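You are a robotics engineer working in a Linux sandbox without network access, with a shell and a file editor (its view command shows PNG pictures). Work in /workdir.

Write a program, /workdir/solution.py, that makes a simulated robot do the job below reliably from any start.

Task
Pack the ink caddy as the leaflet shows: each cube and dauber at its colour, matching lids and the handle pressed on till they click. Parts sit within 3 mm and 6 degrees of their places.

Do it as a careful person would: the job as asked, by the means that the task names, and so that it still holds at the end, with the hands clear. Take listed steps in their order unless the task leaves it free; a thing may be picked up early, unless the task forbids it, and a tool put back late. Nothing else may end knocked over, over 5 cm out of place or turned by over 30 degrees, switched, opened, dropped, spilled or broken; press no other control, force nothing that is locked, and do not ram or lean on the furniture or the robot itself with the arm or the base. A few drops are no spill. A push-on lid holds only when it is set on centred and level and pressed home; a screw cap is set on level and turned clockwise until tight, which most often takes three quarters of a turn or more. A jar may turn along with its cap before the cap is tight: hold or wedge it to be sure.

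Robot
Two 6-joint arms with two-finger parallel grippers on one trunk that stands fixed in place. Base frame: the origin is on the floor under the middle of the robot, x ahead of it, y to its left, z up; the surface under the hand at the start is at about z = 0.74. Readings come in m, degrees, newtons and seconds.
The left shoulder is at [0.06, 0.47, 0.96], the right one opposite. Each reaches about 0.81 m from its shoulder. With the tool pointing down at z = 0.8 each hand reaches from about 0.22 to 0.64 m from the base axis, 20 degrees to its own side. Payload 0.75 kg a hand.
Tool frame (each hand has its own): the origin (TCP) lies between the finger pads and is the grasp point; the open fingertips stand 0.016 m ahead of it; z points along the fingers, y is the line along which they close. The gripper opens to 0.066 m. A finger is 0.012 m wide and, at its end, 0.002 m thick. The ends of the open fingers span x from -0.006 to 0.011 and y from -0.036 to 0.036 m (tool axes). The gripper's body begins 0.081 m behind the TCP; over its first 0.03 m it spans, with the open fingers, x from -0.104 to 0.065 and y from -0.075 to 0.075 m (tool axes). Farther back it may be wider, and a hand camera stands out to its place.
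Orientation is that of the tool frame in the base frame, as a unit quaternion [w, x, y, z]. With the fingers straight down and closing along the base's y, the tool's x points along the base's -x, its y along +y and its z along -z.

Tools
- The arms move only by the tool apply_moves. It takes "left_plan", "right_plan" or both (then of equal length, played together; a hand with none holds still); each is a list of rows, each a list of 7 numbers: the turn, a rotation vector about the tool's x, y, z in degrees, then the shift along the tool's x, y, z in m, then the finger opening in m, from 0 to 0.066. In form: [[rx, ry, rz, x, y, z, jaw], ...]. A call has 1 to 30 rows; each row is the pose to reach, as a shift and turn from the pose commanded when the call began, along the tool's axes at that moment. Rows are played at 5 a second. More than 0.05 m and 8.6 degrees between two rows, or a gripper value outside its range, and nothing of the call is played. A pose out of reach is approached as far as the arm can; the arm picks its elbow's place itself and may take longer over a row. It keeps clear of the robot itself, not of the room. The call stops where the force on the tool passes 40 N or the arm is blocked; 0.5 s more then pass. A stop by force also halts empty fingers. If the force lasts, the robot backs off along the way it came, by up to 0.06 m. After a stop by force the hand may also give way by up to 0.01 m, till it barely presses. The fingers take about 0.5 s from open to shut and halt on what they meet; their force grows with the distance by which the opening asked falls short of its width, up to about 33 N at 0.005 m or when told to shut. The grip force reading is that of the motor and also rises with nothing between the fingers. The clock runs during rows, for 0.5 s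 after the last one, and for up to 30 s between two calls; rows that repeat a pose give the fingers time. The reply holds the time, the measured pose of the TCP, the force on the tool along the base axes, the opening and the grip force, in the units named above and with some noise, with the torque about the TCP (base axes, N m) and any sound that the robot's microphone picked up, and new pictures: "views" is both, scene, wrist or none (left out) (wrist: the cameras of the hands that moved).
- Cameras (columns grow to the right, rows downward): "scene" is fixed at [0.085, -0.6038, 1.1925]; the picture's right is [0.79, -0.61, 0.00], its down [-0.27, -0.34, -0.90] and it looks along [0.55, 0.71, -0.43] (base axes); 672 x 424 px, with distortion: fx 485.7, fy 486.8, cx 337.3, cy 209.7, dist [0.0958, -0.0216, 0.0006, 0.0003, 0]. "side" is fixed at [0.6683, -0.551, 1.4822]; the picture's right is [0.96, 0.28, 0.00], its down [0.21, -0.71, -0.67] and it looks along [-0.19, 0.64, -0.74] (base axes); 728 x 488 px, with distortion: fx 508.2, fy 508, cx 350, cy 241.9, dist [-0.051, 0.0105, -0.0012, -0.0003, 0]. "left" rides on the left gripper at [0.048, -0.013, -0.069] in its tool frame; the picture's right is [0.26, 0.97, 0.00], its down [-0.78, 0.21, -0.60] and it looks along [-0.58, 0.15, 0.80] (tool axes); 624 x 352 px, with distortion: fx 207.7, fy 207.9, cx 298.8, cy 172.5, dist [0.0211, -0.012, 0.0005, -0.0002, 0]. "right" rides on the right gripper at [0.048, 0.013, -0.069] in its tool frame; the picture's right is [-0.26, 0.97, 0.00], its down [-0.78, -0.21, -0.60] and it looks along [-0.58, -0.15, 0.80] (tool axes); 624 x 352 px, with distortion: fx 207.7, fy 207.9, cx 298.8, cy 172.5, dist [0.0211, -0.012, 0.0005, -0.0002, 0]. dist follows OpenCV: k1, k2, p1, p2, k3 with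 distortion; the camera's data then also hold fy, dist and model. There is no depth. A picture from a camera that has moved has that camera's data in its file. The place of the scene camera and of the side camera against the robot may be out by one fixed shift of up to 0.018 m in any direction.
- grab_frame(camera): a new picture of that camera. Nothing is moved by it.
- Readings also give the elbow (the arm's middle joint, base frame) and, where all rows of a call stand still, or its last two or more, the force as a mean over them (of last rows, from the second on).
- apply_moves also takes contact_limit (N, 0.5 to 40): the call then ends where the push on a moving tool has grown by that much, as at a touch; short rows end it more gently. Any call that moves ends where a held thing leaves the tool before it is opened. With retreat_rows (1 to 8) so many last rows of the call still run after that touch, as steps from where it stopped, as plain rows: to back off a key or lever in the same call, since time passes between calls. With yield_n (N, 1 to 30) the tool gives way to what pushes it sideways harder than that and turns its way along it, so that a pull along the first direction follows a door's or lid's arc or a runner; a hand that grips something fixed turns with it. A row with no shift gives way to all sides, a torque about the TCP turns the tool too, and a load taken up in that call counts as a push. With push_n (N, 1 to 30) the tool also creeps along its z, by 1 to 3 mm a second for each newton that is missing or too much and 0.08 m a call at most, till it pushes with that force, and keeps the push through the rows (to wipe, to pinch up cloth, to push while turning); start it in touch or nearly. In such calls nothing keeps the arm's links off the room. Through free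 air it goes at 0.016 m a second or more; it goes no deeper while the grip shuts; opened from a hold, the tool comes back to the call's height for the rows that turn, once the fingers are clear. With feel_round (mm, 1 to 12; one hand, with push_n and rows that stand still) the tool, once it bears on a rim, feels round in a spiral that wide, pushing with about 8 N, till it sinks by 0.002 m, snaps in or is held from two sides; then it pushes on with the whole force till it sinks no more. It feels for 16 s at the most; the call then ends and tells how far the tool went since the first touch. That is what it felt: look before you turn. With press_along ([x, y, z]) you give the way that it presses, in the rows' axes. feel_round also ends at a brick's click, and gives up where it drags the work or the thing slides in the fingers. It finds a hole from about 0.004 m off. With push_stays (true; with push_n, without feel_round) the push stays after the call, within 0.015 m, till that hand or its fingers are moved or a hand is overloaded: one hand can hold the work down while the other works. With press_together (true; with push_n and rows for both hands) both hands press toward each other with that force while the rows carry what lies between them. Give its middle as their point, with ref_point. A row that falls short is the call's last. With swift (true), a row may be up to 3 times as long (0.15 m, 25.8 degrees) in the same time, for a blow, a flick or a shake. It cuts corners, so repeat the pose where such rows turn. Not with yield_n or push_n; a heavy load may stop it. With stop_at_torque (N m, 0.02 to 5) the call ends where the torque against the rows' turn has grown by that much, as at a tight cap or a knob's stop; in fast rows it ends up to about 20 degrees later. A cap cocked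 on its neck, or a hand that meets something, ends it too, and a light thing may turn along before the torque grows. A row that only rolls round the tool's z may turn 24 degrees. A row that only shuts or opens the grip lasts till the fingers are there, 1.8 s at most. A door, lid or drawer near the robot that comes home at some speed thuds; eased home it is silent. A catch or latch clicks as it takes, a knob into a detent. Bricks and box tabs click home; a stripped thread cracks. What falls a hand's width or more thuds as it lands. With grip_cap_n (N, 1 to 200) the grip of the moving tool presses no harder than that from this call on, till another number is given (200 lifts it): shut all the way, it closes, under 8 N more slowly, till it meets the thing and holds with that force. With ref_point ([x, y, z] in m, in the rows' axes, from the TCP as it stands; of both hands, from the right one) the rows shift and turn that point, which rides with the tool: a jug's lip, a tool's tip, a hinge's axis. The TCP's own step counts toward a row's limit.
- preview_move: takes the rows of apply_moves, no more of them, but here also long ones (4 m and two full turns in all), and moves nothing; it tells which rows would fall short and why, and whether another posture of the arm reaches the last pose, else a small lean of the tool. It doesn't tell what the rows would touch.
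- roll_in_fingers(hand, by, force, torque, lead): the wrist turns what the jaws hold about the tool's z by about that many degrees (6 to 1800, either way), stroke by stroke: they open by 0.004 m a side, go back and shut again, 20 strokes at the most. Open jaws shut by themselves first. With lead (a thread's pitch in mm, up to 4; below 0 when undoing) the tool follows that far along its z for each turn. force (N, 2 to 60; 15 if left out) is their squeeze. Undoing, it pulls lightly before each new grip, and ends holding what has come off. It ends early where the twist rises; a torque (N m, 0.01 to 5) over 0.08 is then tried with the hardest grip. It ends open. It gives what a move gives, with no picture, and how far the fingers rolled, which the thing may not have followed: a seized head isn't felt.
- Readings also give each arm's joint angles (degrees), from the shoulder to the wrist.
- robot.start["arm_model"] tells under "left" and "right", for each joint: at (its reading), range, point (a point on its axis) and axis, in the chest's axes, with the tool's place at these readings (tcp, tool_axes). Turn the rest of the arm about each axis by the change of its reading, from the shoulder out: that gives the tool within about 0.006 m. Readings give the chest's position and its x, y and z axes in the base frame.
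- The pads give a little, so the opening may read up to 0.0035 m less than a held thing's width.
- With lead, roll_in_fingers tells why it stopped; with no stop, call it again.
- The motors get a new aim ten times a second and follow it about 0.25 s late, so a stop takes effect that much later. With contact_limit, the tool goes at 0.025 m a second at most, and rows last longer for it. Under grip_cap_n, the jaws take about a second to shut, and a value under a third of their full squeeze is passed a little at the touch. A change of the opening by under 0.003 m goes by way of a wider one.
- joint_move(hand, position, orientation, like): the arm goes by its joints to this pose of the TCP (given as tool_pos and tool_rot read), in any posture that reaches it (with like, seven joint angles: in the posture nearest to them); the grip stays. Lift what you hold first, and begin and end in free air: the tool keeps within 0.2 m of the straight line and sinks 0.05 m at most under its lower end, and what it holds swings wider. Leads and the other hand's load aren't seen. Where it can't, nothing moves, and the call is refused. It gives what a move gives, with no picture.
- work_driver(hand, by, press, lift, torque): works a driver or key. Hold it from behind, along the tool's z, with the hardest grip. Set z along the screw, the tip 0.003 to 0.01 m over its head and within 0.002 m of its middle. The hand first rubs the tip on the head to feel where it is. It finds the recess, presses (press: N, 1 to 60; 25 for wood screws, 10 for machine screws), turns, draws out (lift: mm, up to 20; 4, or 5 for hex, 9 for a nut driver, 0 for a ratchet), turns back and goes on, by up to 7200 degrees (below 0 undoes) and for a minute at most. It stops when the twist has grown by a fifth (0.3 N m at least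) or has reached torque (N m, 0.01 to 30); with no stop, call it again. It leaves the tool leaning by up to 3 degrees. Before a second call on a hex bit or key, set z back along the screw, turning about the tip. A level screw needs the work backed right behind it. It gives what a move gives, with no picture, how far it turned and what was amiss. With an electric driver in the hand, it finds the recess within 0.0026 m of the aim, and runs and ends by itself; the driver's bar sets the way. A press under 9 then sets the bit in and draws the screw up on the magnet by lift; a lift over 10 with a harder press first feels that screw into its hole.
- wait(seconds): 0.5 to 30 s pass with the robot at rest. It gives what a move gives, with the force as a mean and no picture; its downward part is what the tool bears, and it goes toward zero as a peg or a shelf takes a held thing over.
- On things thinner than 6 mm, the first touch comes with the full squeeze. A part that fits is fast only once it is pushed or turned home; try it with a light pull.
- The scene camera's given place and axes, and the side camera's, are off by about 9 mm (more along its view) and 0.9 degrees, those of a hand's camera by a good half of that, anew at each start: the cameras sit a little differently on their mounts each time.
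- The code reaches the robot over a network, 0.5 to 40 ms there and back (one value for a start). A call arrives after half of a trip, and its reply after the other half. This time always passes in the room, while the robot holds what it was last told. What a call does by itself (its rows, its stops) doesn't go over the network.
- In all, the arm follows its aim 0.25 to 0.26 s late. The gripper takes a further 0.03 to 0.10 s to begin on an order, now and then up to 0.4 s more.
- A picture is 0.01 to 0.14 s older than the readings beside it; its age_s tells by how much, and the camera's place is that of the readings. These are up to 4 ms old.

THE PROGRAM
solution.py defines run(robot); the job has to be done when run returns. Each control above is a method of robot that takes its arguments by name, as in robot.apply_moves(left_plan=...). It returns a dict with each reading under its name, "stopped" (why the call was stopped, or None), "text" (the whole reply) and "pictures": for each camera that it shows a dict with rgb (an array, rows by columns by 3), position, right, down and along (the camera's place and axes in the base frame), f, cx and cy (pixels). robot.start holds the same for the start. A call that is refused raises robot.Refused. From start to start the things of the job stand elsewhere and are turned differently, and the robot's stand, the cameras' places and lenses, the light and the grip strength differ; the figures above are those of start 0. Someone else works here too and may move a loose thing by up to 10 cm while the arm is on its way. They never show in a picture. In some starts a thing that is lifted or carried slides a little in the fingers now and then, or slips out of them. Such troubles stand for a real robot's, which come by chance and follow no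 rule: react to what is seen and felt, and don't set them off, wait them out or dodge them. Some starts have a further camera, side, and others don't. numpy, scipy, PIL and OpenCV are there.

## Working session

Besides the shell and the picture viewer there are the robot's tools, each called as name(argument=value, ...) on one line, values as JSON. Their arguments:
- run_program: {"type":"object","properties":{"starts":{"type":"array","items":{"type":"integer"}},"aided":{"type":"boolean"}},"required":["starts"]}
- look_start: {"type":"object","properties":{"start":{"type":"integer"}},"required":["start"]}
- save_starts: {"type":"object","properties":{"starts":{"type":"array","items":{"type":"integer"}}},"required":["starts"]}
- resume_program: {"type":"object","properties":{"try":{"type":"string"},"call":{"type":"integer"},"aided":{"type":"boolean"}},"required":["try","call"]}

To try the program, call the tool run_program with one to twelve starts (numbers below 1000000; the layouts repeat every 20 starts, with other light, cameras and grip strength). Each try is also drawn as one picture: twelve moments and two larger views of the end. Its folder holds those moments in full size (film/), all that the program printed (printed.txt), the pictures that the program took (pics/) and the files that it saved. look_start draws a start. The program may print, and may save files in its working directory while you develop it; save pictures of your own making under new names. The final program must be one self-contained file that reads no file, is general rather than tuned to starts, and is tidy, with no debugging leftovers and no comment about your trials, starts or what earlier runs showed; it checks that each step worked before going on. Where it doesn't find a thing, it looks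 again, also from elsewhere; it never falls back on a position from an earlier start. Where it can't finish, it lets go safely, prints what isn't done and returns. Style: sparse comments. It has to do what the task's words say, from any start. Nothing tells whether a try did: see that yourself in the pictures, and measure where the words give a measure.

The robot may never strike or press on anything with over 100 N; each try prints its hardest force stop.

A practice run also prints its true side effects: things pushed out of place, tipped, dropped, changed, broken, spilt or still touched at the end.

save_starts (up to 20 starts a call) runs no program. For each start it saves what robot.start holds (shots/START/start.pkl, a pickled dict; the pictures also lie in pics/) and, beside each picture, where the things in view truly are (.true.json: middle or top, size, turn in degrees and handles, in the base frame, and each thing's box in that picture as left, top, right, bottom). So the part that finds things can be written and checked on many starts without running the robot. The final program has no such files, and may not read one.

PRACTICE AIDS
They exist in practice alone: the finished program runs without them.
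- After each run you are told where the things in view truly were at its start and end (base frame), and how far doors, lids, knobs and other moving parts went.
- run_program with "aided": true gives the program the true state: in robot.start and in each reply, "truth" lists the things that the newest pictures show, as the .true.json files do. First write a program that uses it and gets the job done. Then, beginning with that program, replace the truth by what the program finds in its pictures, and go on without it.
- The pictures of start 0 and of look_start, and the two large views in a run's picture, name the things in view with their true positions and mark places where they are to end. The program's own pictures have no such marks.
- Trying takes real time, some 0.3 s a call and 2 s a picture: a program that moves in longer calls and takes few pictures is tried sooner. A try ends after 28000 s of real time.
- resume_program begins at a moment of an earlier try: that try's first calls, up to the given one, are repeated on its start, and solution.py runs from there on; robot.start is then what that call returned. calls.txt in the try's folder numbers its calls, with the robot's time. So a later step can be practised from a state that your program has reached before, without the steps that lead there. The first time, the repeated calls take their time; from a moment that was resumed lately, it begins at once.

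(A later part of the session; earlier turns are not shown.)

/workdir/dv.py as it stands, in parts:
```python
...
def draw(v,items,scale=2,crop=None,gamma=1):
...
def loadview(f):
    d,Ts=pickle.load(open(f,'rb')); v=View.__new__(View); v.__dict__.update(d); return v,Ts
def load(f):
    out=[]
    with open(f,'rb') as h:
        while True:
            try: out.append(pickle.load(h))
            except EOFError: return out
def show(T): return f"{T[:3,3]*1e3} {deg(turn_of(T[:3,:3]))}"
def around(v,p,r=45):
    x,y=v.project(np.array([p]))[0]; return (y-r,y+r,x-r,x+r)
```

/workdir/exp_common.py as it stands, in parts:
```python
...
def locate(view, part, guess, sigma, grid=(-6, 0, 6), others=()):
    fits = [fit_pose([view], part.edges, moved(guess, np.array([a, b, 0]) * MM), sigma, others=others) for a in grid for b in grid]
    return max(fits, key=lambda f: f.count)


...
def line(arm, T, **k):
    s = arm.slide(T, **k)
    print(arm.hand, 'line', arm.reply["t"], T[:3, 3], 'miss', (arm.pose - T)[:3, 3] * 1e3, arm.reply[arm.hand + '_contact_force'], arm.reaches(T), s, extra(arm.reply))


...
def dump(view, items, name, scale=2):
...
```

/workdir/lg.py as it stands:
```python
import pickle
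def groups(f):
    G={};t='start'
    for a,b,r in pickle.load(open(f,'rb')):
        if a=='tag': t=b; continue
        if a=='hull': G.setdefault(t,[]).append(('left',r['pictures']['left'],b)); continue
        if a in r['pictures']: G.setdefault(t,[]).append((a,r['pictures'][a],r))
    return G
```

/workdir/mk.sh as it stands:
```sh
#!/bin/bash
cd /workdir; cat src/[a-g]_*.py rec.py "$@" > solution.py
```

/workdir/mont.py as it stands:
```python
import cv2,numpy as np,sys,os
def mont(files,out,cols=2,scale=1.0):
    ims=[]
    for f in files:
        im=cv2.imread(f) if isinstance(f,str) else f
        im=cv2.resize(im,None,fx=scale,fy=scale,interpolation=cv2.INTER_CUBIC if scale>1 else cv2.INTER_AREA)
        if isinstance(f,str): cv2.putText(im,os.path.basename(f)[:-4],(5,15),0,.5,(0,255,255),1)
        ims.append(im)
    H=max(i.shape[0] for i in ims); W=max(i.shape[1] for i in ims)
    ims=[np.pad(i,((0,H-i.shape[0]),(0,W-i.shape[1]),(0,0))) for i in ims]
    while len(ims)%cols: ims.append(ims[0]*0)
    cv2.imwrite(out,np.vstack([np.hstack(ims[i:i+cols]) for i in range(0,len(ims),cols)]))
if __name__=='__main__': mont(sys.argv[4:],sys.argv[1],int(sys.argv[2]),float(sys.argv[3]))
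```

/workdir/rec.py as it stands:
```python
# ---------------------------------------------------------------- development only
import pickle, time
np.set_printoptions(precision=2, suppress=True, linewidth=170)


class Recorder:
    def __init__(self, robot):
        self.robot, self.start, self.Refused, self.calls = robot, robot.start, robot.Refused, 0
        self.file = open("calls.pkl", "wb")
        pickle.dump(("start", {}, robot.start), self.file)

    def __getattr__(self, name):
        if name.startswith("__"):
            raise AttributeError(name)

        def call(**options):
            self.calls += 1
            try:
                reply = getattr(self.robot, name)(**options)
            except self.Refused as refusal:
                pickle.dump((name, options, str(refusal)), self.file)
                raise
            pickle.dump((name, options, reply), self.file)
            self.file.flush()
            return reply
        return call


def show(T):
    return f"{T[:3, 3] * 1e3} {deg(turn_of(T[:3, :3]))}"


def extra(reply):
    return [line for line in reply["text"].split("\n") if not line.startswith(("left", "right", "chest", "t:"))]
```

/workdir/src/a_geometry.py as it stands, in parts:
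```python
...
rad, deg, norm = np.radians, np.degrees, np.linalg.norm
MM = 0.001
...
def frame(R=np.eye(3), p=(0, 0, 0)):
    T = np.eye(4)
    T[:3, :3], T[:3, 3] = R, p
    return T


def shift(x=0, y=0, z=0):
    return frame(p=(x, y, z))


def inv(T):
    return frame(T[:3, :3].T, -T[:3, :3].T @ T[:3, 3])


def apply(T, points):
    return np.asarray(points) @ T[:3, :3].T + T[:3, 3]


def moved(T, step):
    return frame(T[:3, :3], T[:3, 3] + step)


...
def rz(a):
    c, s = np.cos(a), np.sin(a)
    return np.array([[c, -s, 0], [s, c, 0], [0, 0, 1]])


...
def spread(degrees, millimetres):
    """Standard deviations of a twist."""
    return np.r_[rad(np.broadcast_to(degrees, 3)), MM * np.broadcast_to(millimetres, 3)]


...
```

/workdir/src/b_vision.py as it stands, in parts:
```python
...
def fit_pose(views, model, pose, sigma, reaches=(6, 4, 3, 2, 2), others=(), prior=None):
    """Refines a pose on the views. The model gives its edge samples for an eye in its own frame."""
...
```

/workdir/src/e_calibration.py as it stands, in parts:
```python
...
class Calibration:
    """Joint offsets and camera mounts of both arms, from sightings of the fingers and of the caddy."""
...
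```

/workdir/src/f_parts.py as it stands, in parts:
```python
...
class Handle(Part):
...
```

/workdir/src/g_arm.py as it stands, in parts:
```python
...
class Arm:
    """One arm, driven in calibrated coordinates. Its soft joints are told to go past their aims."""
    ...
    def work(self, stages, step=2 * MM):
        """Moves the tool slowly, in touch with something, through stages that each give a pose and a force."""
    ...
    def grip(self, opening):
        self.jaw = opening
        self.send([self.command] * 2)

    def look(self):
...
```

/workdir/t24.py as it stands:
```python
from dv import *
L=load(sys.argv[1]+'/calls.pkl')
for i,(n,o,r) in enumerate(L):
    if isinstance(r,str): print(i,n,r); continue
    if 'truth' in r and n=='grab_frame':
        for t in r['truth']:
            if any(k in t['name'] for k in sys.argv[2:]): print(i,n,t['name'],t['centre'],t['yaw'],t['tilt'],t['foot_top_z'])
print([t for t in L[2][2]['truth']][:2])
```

View /workdir/v/a.png

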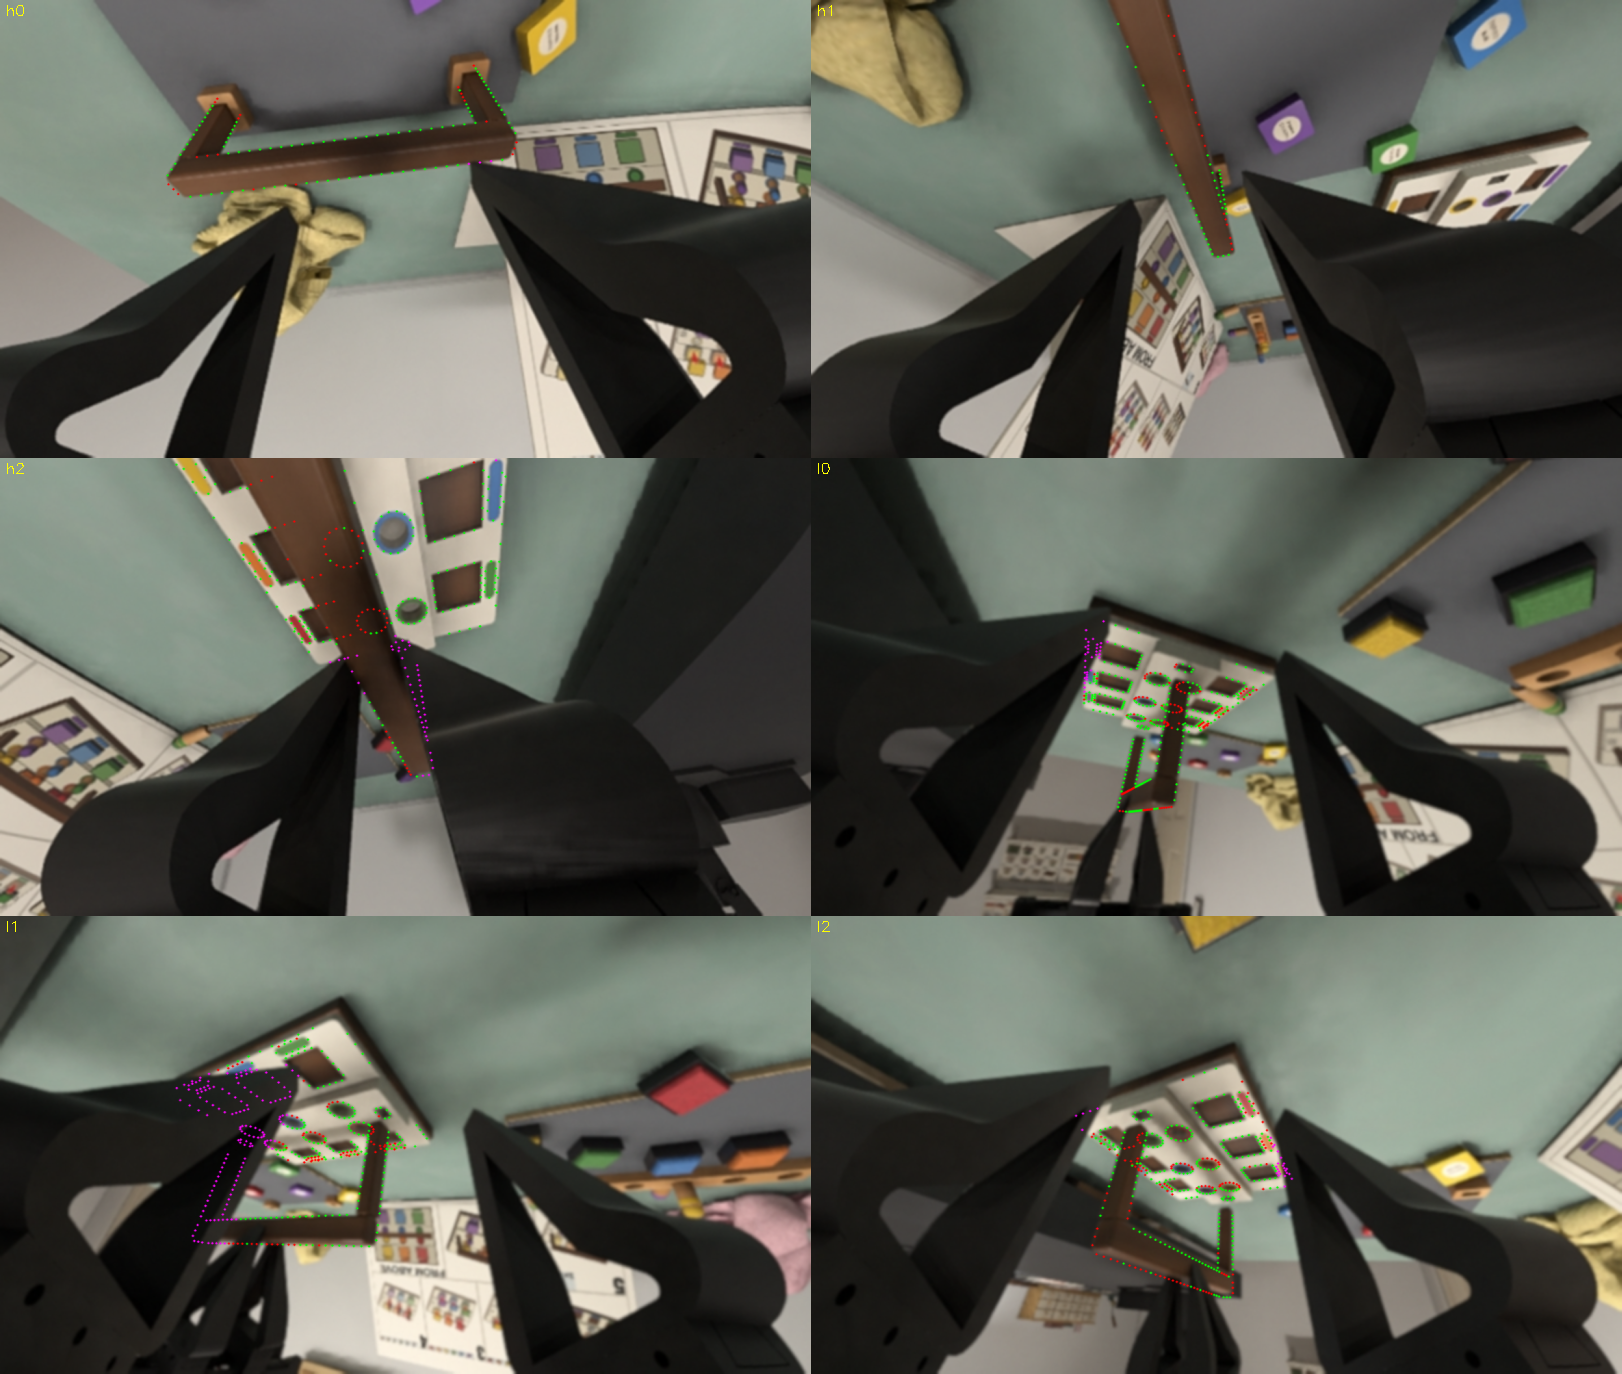

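```bash
cd /workdir; cat > t28.py <<'EOF'
from dv import *
held,cad,_=pickle.load(open('held2.pkl','rb'))
ims=[]
for n in ['l0','l1','l2','z0','z4','z8','z12','z16']:
    v,Ts=loadview(f'runs/017_start0/{n}.pkl')
    ims.append(draw(v,[],7,around(v,apply(cad,[.087,0,.04]),28),.7))
mont(ims,'v/a.png',4)
EOF
python t28.py; python - <<'EOF'
import json
d=json.load(open('/workdir/shots/0/pics/000_side.true.json')) if 0 else None
EOF
python t24.py runs/017_start0 handle | tail -12
```

```text
[{'name': 'weighted ink caddy', 'centre': [0.352, 0.026, 0.756], 'size': [0.2, 0.164, 0.032], 'yaw': -89.0, 'tilt': 0, 'foot_top_z': [0.74, 0.772]}, {'name': 'red ink cube', 'centre': [0.41, 0.31, 0.755], 'size': [0.033, 0.033, 0.02], 'yaw': 129.0, 'tilt': 15, 'foot_top_z': [0.74, 0.771]}]
```

View /workdir/v/a.png

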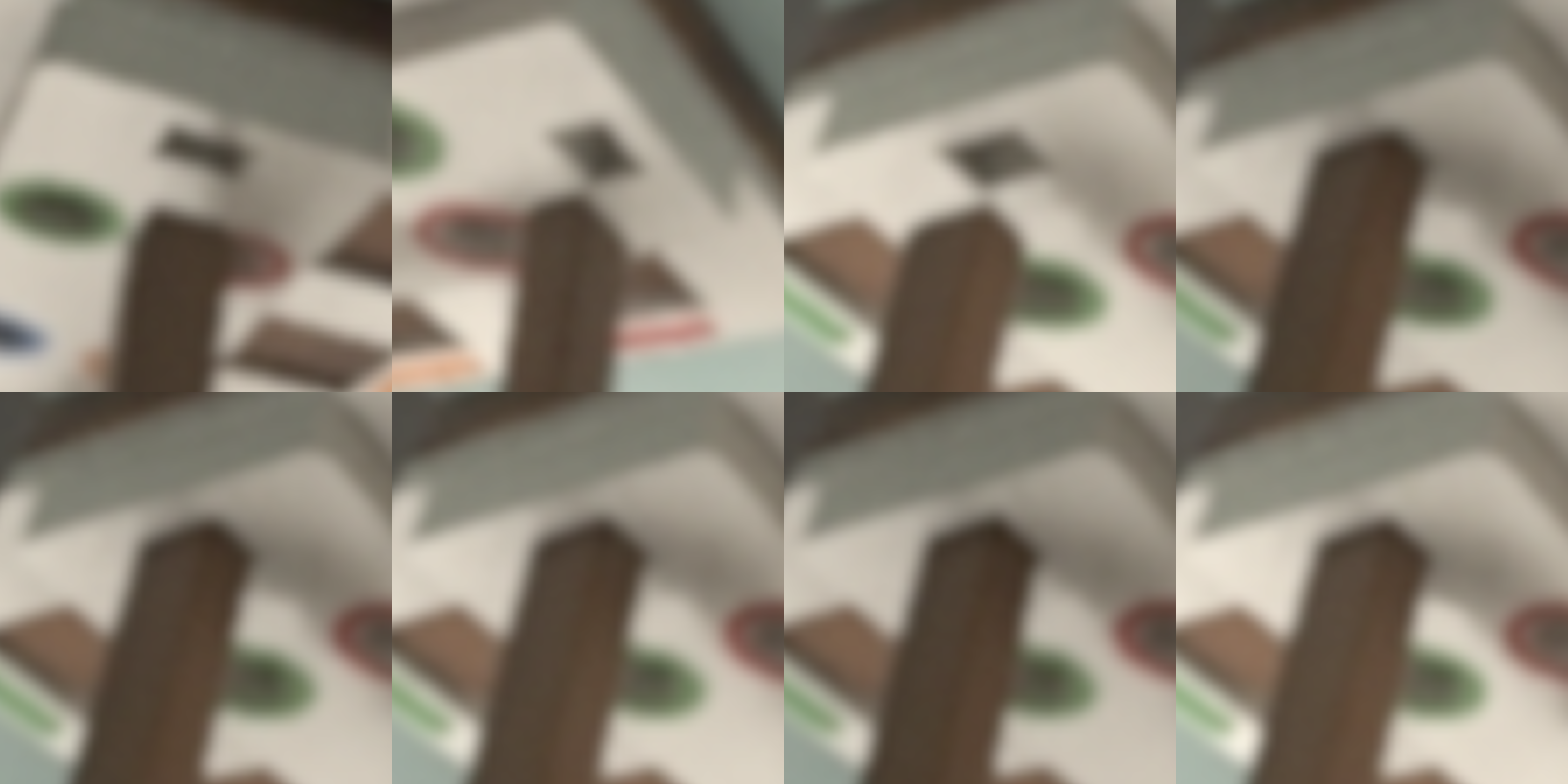

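```bash
cd /workdir; cat > exp9.py <<'EOF'


def run(robot):
    robot = Recorder(robot)
    cal = Calibration(); cal.__dict__.update(pickle.load(open("/workdir/state1.pkl", "rb"))[0])
    held, caddy, states = pickle.load(open('/workdir/held2.pkl', 'rb'))
    L, R = Arm(robot, "left", cal), Arm(robot, "right", cal)
    for a, s in zip((L, R), states): a.__dict__.update(s | {'robot': robot, 'calibration': cal})
    place = shift(0, 0, .032)
    now = lambda: show(inv(caddy @ place) @ R.pose @ held)
    for off in [(0, 0, 0), (0, -1.5, 0), (0, -3, 0), (0, 1.5, 0), (0, 3, 0), (1.5, 0, 0), (3, 0, 0), (-1.5, 0, 0), (-3, 0, 0), (0, 0, .7), (0, 0, -.7), (0, 0, 1.4), (0, 0, -1.4), (0, 0, 0)]:
        pose = lambda up: caddy @ place @ frame(rz(rad(off[2])), (off[0] * MM, off[1] * MM, up * MM)) @ inv(held)
        line(R, pose(8)); line(R, pose(3)); a = now()
        R.work([(pose(-1), -6 * Z)]); b = now()
        R.work([(pose(-1), -14 * Z)])
        print('#', off, a, '|', b, '|', now(), R.reply['right_contact_force'], extra(R.reply))
        R.work([(pose(0), 0 * Z), (pose(4), 0 * Z)])
    line(R, pose(8)); line(R, pose(3))
    for z, F in ((-2, 10), (-6, 10), (-11, 5), (-12, 10), (-12, 16), (-12, 22), (-12, 26)):
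        R.work([(pose(z), -F * Z)]); print('#', z, F, now(), R.reply['right_contact_force'], extra(R.reply))
    R.work([(R.pose, 0 * Z)]); R.grip(.04); line(R, moved(R.pose, .04 * Z))
    v = L.look(); c = fit_pose([v], caddy_edges, caddy, spread(1.5, 4), (8, 6, 4, 3, 2, 2))
    f = locate(v, Handle(), c.pose @ shift(0, 0, .02), spread(2, 3), (-2, 0, 2)); print(f.share, show(inv(c.pose) @ f.pose)); dump(v, [(Handle().edges, f.pose)], 'end')
EOF
./mk.sh exp_common.py exp9.py; python -c "import solution"; sed -n 44,50p runs/017_start0/calls.txt
```

```text
44 97.9 s apply_moves
45 97.9 s grab_frame
46 104.5 s apply_moves
47 104.5 s grab_frame
48 105.9 s apply_moves
49 105.9 s grab_frame
50 107.5 s apply_moves
```

resume_program(try="017_start0", call=47, aided=true)

```text
start 0: the program ran to its end; ended at 218 s after 83 calls; force stops 0; side effects: none; picture: runs/018_start0/film.png
truly, at the start (base frame, m): weighted ink caddy middle [0.518, 0.055, 0.756], turned -90.0 degrees; red ink cube middle [0.41, 0.31, 0.755], turned 129.0 degrees; red dauber middle [0.763, 0.341, 0.764], turned -71.0 degrees; orange ink cube middle [0.523, 0.382, 0.759], turned -88.0 degrees; orange dauber middle [0.59, 0.271, 0.773], turned -88.0 degrees; yellow ink cube middle [0.454, 0.207, 0.759], turned -1.0 degrees; yellow dauber middle [0.588, 0.351, 0.773], turned -88.0 degrees; green ink cube middle [0.493, 0.267, 0.759], turned -20.0 degrees; green dauber middle [0.643, 0.206, 0.753], turned 134.0 degrees; blue ink cube middle [0.524, 0.33, 0.759], turned -88.0 degrees; blue dauber middle [0.604, 0.504, 0.764], turned 123.0 degrees; purple ink cube middle [0.408, 0.457, 0.756], turned 43.0 degrees; purple dauber middle [0.639, 0.35, 0.748], turned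 -84.0 degrees; red lid middle [0.515, -0.271, 0.754], turned 75.0 degrees; orange lid middle [0.428, -0.295, 0.752], turned -80.0 degrees; yellow lid middle [0.578, -0.083, 0.752], turned -153.0 degrees
truly, at the end (base frame, m): weighted ink caddy middle [0.352, 0.026, 0.756], turned -89.0 degrees; red ink cube middle [0.41, 0.31, 0.755], turned 129.0 degrees; orange ink cube middle [0.523, 0.382, 0.759], turned -88.0 degrees; orange dauber middle [0.59, 0.271, 0.773], turned -88.0 degrees; yellow ink cube middle [0.454, 0.207, 0.759], turned -1.0 degrees; yellow dauber middle [0.588, 0.351, 0.773], turned -88.0 degrees; green ink cube middle [0.493, 0.267, 0.759], turned -20.0 degrees; green dauber middle [0.643, 0.206, 0.753], turned 134.0 degrees; blue ink cube middle [0.524, 0.33, 0.759], turned -88.0 degrees; blue dauber middle [0.604, 0.504, 0.764], turned 123.0 degrees; purple ink cube middle [0.408, 0.457, 0.756], turned 43.0 degrees; purple dauber middle [0.639, 0.35, 0.748], turned -84.0 degrees; red lid middle [0.515, -0.271, 0.754], turned 75.0 degrees; orange lid middle [0.428, -0.295, 0.752], turned -80.0 degrees; yellow lid middle [0.578, -0.083, 0.752], turned -153.0 degrees; green lid middle [0.447, -0.109, 0.754], turned -78.0 degrees
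9 0.84 0.19] [3.9, 8.8, 11.8] []
right line 168.2 [0.36 0.02 0.87] miss [ 1.63 -1.09 -0.07] [-5.3, -7.2, -0.9] True None []
right line 169.1 [0.36 0.02 0.87] miss [-0.63  1.03  0.09] [1.9, 0.7, 3.5] True None []
# (0, 0, 0.7) [1.2  1.01 3.09] [ 0.25 -0.09  0.73] | [ 0.74  0.66 -0.09] [-0.22 -0.16  0.94] | [ 0.58  1.1  -0.09] [-0.17 -0.12  1.03] [0.7, 2.5, 18.6] []
right line 175.1 [0.36 0.02 0.87] miss [ 0.12  0.7  -0.35] [0.6, 2.2, -3.7] True None []
right line 176.1 [0.36 0.02 0.87] miss [-1.84 -0.06 -0.28] [0.0, 1.3, 1.7] True None []
# (0, 0, -0.7) [0.26 2.21 2.73] [ 0.23 -0.17 -0.82] | [-0.38  0.77 -0.29] [ 0.03  0.27 -0.55] | [-0.18  0.24 -0.27] [-0.02  0.2  -0.59] [-4.3, -4.0, 14.7] []
right line 182.1 [0.36 0.02 0.87] miss [ 1.04 -0.33  0.3 ] [-0.2, 0.4, -4.5] True None []
right line 183.0 [0.36 0.02 0.87] miss [-0.76 -0.11 -1.18] [0.8, 0.8, 1.9] True None []
# (0, 0, 1.4) [-0.14  1.21  1.82] [0.26 0.03 1.67] | [-0.45  0.87 -0.44] [0.1  0.15 1.62] | [-0.29  1.09 -0.51] [0.05 0.07 1.63] [4.5, 5.9, 21.0] []
right line 188.8 [0.36 0.02 0.87] miss [ 1.76 -0.36  0.42] [6.7, 10.0, -1.6] True None []
right line 189.8 [0.36 0.02 0.87] miss [-1.73 -0.45 -0.75] [1.9, 1.5, 1.4] True None []
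# (0, 0, -1.4) [-0.16  2.23  2.26] [ 0.3  -0.15 -1.48] | [-1.51  1.51 -1.26] [ 0.12  0.36 -1.2 ] | [-1.66  0.91 -1.56] [ 0.02  0.42 -1.15] [-2.2, -3.4, 14.7] []
right line 195.6 [0.36 0.02 0.87] miss [1.1  0.26 0.14] [0.1, 1.2, -5.2] True None []
right line 196.5 [0.36 0.02 0.87] miss [-0.15 -0.04 -1.09] [0.1, 1.2, 1.8] True None []
# (0, 0, 0) [-0.08  0.4   1.91] [ 0.15  0.02 -0.04] | [-4.82  1.04 -8.2 ] [0.42 0.9  0.1 ] | [ -6.14   1.36 -11.7 ] [0.41 1.21 0.17] [1.5, 3.4, 9.0] []
right line 202.3 [0.36 0.02 0.87] miss [ 1.73 -0.73  1.56] [0.4, 0.7, -3.7] True None []
right line 203.3 [0.36 0.02 0.87] miss [-1.63  1.16  0.13] [0.1, 1.8, 2.9] True None []
# -2 10 [ 0.12  2.36 -0.7 ] [0.23 0.08 0.16] [1.3, 3.7, 19.4] []
# -6 10 [ 0.54  1.66 -0.75] [ 0.04 -0.14  0.06] [1.6, 2.8, 21.1] []
# -11 5 [ 1.77  0.84 -0.66] [ 0.2  -0.59 -0.03] [-2.2, -4.6, 17.4] []
# -12 10 [ 3.19  0.39 -2.36] [-0.   -0.99 -0.18] [-0.1, 1.4, 23.0] []
# -12 16 [ 2.95  2.2  -3.32] [ 0.05 -0.85  0.04] [-1.9, -0.8, 22.9] []
# -12 22 [ -2.02   3.85 -15.57] [0.48 0.27 0.15] [-0.2, 3.7, 22.7] []
# -12 26 [ -2.27   4.23 -15.57] [0.52 0.34 0.18] [1.2, 4.6, 24.9] []
right line 218.0 [0.35 0.02 0.89] miss [0.98 0.67 1.24] [-0.9, 0.0, -3.7] True None []
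0.4030038572526505 [ 1.26  3.76 20.93] [-0.81 -0.79 -2.27]
```

```bash
cd /workdir; grep -v "^right line" runs/018_start0/printed.txt | cut -c1-250
```

```text
# (0, 0, 0) [1.26 1.36 2.81] [ 0.34 -0.17 -0.05] | [2.54 0.71 1.89] [ 0.07 -0.38 -0.03] | [2.31 0.64 1.87] [-0.06 -0.28  0.09] [-0.3, 0.6, 18.5] []
# (0, -1.5, 0) [-0.39 -1.36  3.49] [ 0.37 -0.2  -0.38] | [-2.51 -0.88 -0.53] [0.19 0.36 0.12] | [ -4.76   0.74 -10.09] [0.37 1.1  0.29] [5.3, 7.8, 15.9] ['heard: snap']
# (0, -3, 0) [ 0.49 -2.15  3.01] [ 0.18 -0.08  0.18] | [-1.16 -3.6   1.21] [-0.08  0.22  0.36] | [-1.32 -1.78 -0.1 ] [0.01 0.22 0.41] [-4.2, -2.9, 15.6] []
# (0, 1.5, 0) [-0.23  2.03  3.23] [ 0.03 -0.1   0.01] | [-1.3   1.64  0.22] [0.09 0.02 0.1 ] | [-2.35  1.24 -0.47] [0.05 0.22 0.15] [3.1, 2.6, 20.1] []
# (0, 3, 0) [-1.65  5.55  2.38] [0.34 0.17 0.12] | [0.13 4.91 0.53] [-0.04  0.1   0.22] | [0.05 4.61 0.51] [-0.04  0.26  0.23] [-4.8, -6.4, 14.6] []
# (1.5, 0, 0) [1.83 1.39 3.18] [ 0.37 -0.09 -0.04] | [1.46 1.3  0.3 ] [0.12 0.02 0.23] | [1.62 1.64 0.1 ] [ 0.07 -0.04  0.29] [3.1, 5.6, 22.2] []
# (3, 0, 0) [3.37 0.13 2.53] [ 0.01 -0.02 -0.06] | [ 3.32  1.05 -0.2 ] [ 0.42 -0.13 -0.05] | [ 3.49  1.33 -0.3 ] [ 0.39 -0.26 -0.09] [3.7, 7.9, 20.6] []
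# (-1.5, 0, 0) [-0.96 -0.64  5.  ] [ 0.05 -0.15 -0.15] | [-5.16  1.44 -8.56] [0.14 0.69 0.49] | [ -5.88   1.53 -10.45] [-0.05  0.83  0.52] [3.9, 5.2, 10.2] []
# (-3, 0, 0) [-1.68  0.91  3.53] [ 0.25 -0.35 -0.15] | [-5.58  1.08 -7.36] [0.31 0.54 0.07] | [-6.84  1.56 -9.75] [0.29 0.84 0.19] [3.9, 8.8, 11.8] []
# (0, 0, 0.7) [1.2  1.01 3.09] [ 0.25 -0.09  0.73] | [ 0.74  0.66 -0.09] [-0.22 -0.16  0.94] | [ 0.58  1.1  -0.09] [-0.17 -0.12  1.03] [0.7, 2.5, 18.6] []
# (0, 0, -0.7) [0.26 2.21 2.73] [ 0.23 -0.17 -0.82] | [-0.38  0.77 -0.29] [ 0.03  0.27 -0.55] | [-0.18  0.24 -0.27] [-0.02  0.2  -0.59] [-4.3, -4.0, 14.7] []
# (0, 0, 1.4) [-0.14  1.21  1.82] [0.26 0.03 1.67] | [-0.45  0.87 -0.44] [0.1  0.15 1.62] | [-0.29  1.09 -0.51] [0.05 0.07 1.63] [4.5, 5.9, 21.0] []
# (0, 0, -1.4) [-0.16  2.23  2.26] [ 0.3  -0.15 -1.48] | [-1.51  1.51 -1.26] [ 0.12  0.36 -1.2 ] | [-1.66  0.91 -1.56] [ 0.02  0.42 -1.15] [-2.2, -3.4, 14.7] []
# (0, 0, 0) [-0.08  0.4   1.91] [ 0.15  0.02 -0.04] | [-4.82  1.04 -8.2 ] [0.42 0.9  0.1 ] | [ -6.14   1.36 -11.7 ] [0.41 1.21 0.17] [1.5, 3.4, 9.0] []
# -2 10 [ 0.12  2.36 -0.7 ] [0.23 0.08 0.16] [1.3, 3.7, 19.4] []
# -6 10 [ 0.54  1.66 -0.75] [ 0.04 -0.14  0.06] [1.6, 2.8, 21.1] []
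# -11 5 [ 1.77  0.84 -0.66] [ 0.2  -0.59 -0.03] [-2.2, -4.6, 17.4] []
# -12 10 [ 3.19  0.39 -2.36] [-0.   -0.99 -0.18] [-0.1, 1.4, 23.0] []
# -12 16 [ 2.95  2.2  -3.32] [ 0.05 -0.85  0.04] [-1.9, -0.8, 22.9] []
# -12 22 [ -2.02   3.85 -15.57] [0.48 0.27 0.15] [-0.2, 3.7, 22.7] []
# -12 26 [ -2.27   4.23 -15.57] [0.52 0.34 0.18] [1.2, 4.6, 24.9] []
0.4030038572526505 [ 1.26  3.76 20.93] [-0.81 -0.79 -2.27]
```

```bash
cd /workdir; cat > t29.py <<'EOF'
from dv import *
L=load('runs/018_start0/calls.pkl')
for i,(n,o,r) in enumerate(L):
    if n=='apply_moves' and (i<20 or i>68): print(i,r['t'],r['right_width'],r['right_finger_force'],r['right_tool_pos'],r['right_contact_force'],[l for l in r['text'].split('\n') if 'heard' in l or 'stop' in l])
EOF
python t29.py
```

```text
1 105.5 0.0149 33.2 [0.3531, 0.0168, 0.871] [-2.1, -4.9, 1.1] []
2 106.4 0.0149 33.2 [0.3538, 0.02, 0.8682] [-1.1, -1.1, 1.4] []
3 108.0 0.0149 33.6 [0.354, 0.021, 0.8672] [0.7, 2.1, 13.9] []
4 109.3 0.0149 33.0 [0.3539, 0.0209, 0.8672] [-0.3, 0.6, 18.5] []
5 111.5 0.0149 33.0 [0.3557, 0.0219, 0.8734] [1.5, 3.1, -4.0] []
6 112.4 0.0149 32.3 [0.3588, 0.0202, 0.8761] [0.5, 0.9, -3.7] []
7 113.3 0.0149 32.5 [0.3566, 0.0184, 0.8689] [-0.3, -1.9, 0.9] []
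8 114.9 0.0149 33.0 [0.3559, 0.0172, 0.8649] [0.3, -2.0, 9.7] []
9 116.3 0.0149 32.6 [0.3546, 0.0161, 0.8554] [5.3, 7.8, 15.9] ['heard: snap']
10 118.4 0.0149 33.3 [0.356, 0.0196, 0.8692] [1.3, 0.0, -3.6] ['heard: pop']
11 119.3 0.0149 33.1 [0.3584, 0.0199, 0.8735] [-0.3, -0.4, -3.3] []
12 120.3 0.0149 33.1 [0.3571, 0.0195, 0.8684] [0.8, 1.4, 3.9] []
13 121.8 0.0149 33.2 [0.3581, 0.0184, 0.8666] [-3.6, -5.0, 11.7] []
14 123.2 0.0149 33.0 [0.3565, 0.0182, 0.8653] [-4.2, -2.9, 15.6] []
15 125.4 0.0149 32.9 [0.3588, 0.0191, 0.8704] [0.6, 1.5, -4.0] []
16 126.3 0.0149 32.9 [0.3533, 0.0188, 0.8732] [6.4, 8.8, -1.3] []
17 127.2 0.0149 33.0 [0.3527, 0.0186, 0.8686] [0.7, 2.2, 2.3] []
18 128.8 0.0149 32.8 [0.3532, 0.0178, 0.8656] [1.7, 0.7, 12.7] []
19 130.2 0.0149 32.7 [0.3536, 0.0171, 0.8649] [3.1, 2.6, 20.1] []
69 199.2 0.0149 33.2 [0.3541, 0.0149, 0.8538] [1.5, 3.4, 9.0] []
70 201.4 0.0149 33.4 [0.3566, 0.0186, 0.8706] [1.0, 0.3, -3.9] []
71 202.3 0.0149 32.9 [0.3564, 0.0183, 0.8749] [0.4, 0.7, -3.7] []
72 203.3 0.0149 32.8 [0.3531, 0.0203, 0.8685] [0.1, 1.8, 2.9] []
73 204.8 0.0149 32.9 [0.3527, 0.0193, 0.8647] [1.3, 3.7, 19.4] []
74 206.2 0.0149 32.6 [0.3531, 0.0194, 0.8646] [1.6, 2.8, 21.1] []
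75 207.7 0.0149 32.8 [0.3541, 0.0199, 0.8647] [-2.2, -4.6, 17.4] []
76 209.2 0.0149 32.5 [0.3542, 0.0207, 0.8629] [-0.1, 1.4, 23.0] []
77 210.5 0.0149 32.9 [0.3525, 0.0206, 0.862] [-1.9, -0.8, 22.9] []
78 211.9 0.0134 33.1 [0.3516, 0.0175, 0.8499] [-0.2, 3.7, 22.7] []
79 213.0 0.0134 32.8 [0.3513, 0.0173, 0.8499] [1.2, 4.6, 24.9] []
80 215.3 0.0134 33.1 [0.3508, 0.0181, 0.8507] [1.7, 3.8, -3.4] []
81 216.4 0.0395 0.1 [0.3503, 0.0184, 0.8511] [4.7, 7.8, -1.5] []
82 218.0 0.0395 0.1 [0.3513, 0.019, 0.8923] [-0.9, 0.0, -3.7] []
```

View /workdir/runs/018_start0/film.png

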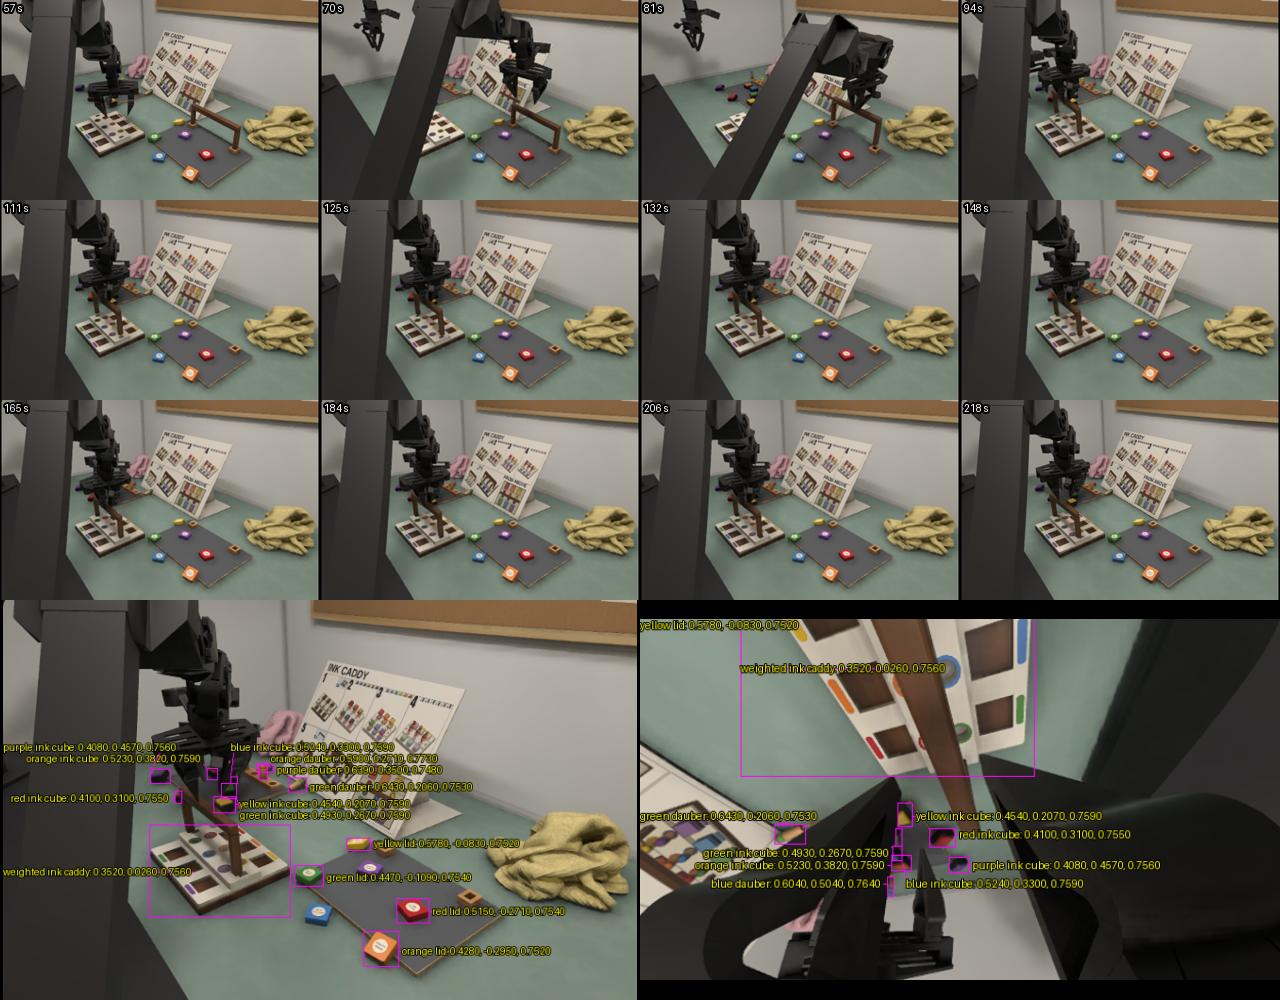

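```bash
cd /workdir; cat > t30.py <<'EOF'
from dv import *
held,cad,_=pickle.load(open('held2.pkl','rb'))
v,Ts=loadview('runs/018_start0/end.pkl'); v2,_=loadview('runs/017_start0/z16.pkl')
mont([draw(x,[],4,around(v,apply(cad,[0,0,.07]),100),.7) for x in (v,v2)],'v/a.png',2)
EOF
python t30.py
```

```text
(no output)
```

View /workdir/v/a.png

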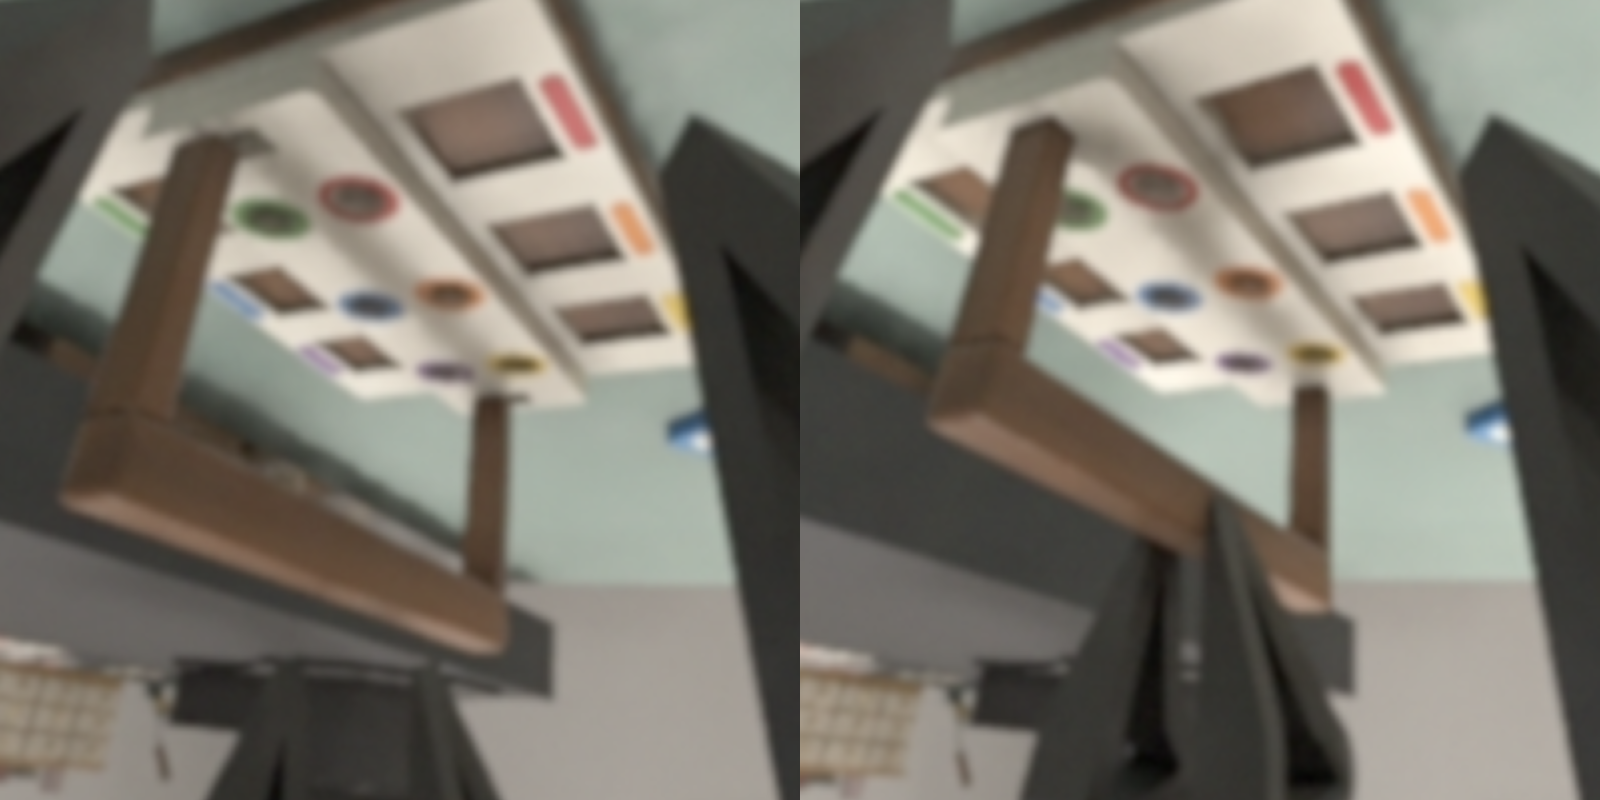

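```bash
cd /workdir
python - <<'EOF'
import json,glob
for s in range(20):
    T={}
    for f in glob.glob(f'/workdir/shots/{s}/pics/*.true.json'):
        d=json.load(open(f)); d=d if isinstance(d,list) else d.get('things',d)
        for t in d: T[t['name']]=t
    c=T['weighted ink caddy']
    print(s,'caddy',c['centre'][:2],c['yaw'],'| daubers',' '.join(f"{n[0]}({t['centre'][0]:.2f},{t['centre'][1]:.2f},{'R' if t['centre'][2]>.77 and t['tilt']<9 else 'S' if t['tilt']<9 else 'L%d/%d'%(t['tilt'],t['yaw'])})" for n,t in T.items() if 'dauber' in n))
EOF
python mont.py v/a.png 4 0.6 $(for s in 1 2 3 4 5 6 8 9 10 11 12 13; do ls shots/$s/pics/000_side.png 2>/dev/null || ls shots/$s/pics/000_scene.png; done)
```

```text
0 caddy [0.518, 0.055] -90.0 | daubers r(0.76,0.34,S) o(0.59,0.27,R) y(0.59,0.35,R) g(0.64,0.21,L76/134) b(0.60,0.50,S) p(0.64,0.35,L90/-84)
1 caddy [0.544, 0.035] 175.0 | daubers r(0.61,0.47,L90/1) o(0.60,0.25,R) y(0.60,0.33,R) g(0.65,0.28,S) b(0.69,0.37,S) p(0.73,0.31,S)
2 caddy [0.519, 0.04] -86.0 | daubers r(0.66,0.41,S) o(0.58,0.18,L90/180) y(0.57,0.36,R) g(0.62,0.21,R) b(0.60,0.43,R) p(0.60,0.31,R)
3 caddy [0.498, 0.048] 171.0 | daubers r(0.60,0.39,R) o(0.65,0.21,S) y(0.66,0.29,S) g(0.65,0.25,S) b(0.65,0.44,L90/-93) p(0.57,0.32,R)
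4 caddy [0.539, 0.048] 164.0 | daubers r(0.60,0.39,R) o(0.60,0.27,R) y(0.65,0.38,S) g(0.65,0.23,S) b(0.57,0.49,L90/-1) p(0.65,0.28,S)
5 caddy [0.507, 0.002] -89.0 | daubers r(0.60,0.34,R) o(0.62,0.14,S) y(0.60,0.30,R) g(0.57,0.15,R) b(0.56,0.41,R) p(0.65,0.23,L90/-91)
6 caddy [0.51, -0.006] 16.0 | daubers r(0.65,0.36,S) o(0.60,0.22,R) y(0.60,0.30,R) g(0.65,0.16,S) b(0.66,0.49,S) p(0.66,0.31,S)
7 caddy [0.531, 0.058] 85.0 | daubers r(0.65,0.37,L90/-90) o(0.56,0.27,R) y(0.65,0.30,S) g(0.66,0.23,L90/96) b(0.60,0.48,S) p(0.60,0.31,R)
8 caddy [0.486, 0.037] 5.0 | daubers r(0.72,0.39,S) o(0.59,0.26,R) y(0.65,0.35,S) g(0.64,0.21,L90/-89) b(0.70,0.32,S) p(0.59,0.30,R)
9 caddy [0.513, 0.035] -88.0 | daubers r(0.60,0.39,R) o(0.59,0.18,S) y(0.60,0.35,R) g(0.60,0.23,R) b(0.66,0.33,S) p(0.62,0.29,R)
10 caddy [0.485, 0.001] 114.0 | daubers r(0.56,0.40,R) o(0.65,0.19,S) y(0.60,0.30,R) g(0.60,0.18,R) b(0.65,0.40,S) p(0.65,0.25,L90/91)
11 caddy [0.486, 0.059] 16.0 | daubers r(0.65,0.44,L90/91) o(0.65,0.29,L90/-89) y(0.71,0.34,S) g(0.64,0.19,S) b(0.64,0.38,S) p(0.60,0.31,R)
12 caddy [0.507, 0.059] -106.0 | daubers r(0.63,0.53,S) o(0.64,0.29,S) y(0.60,0.35,R) g(0.60,0.23,R) b(0.70,0.38,S) p(0.64,0.38,S)
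13 caddy [0.494, 0.052] -93.0 | daubers r(0.70,0.38,S) o(0.66,0.12,S) y(0.72,0.34,S) g(0.66,0.27,L90/88) b(0.66,0.48,S) p(0.60,0.31,R)
14 caddy [0.505, 0.051] -81.0 | daubers r(0.65,0.45,S) o(0.62,0.19,S) y(0.60,0.35,R) g(0.55,0.20,R) b(0.59,0.48,L90/1) p(0.66,0.31,S)
15 caddy [0.518, 0.014] -95.0 | daubers r(0.50,0.48,S) o(0.60,0.22,R) y(0.66,0.37,S) g(0.65,0.24,S) b(0.72,0.31,S) p(0.56,0.26,R)
16 caddy [0.512, 0.047] -92.0 | daubers r(0.55,0.45,R) o(0.65,0.23,S) y(0.66,0.33,S) g(0.60,0.23,R) b(0.65,0.44,S) p(0.65,0.29,S)
17 caddy [0.518, 0.055] -90.0 | daubers r(0.65,0.39,S) o(0.60,0.27,R) y(0.60,0.35,R) g(0.61,0.17,L90/-169) b(0.61,0.48,S) p(0.66,0.33,S)
18 caddy [0.497, 0.048] -85.0 | daubers r(0.66,0.43,S) o(0.60,0.27,R) y(0.57,0.32,R) g(0.65,0.19,S) b(0.57,0.53,S) p(0.65,0.35,S)
19 caddy [0.502, 0.064] -95.0 | daubers r(0.57,0.39,R) o(0.58,0.18,L66/35) y(0.60,0.35,R) g(0.65,0.24,L90/-86) b(0.77,0.33,S) p(0.60,0.31,R)
```

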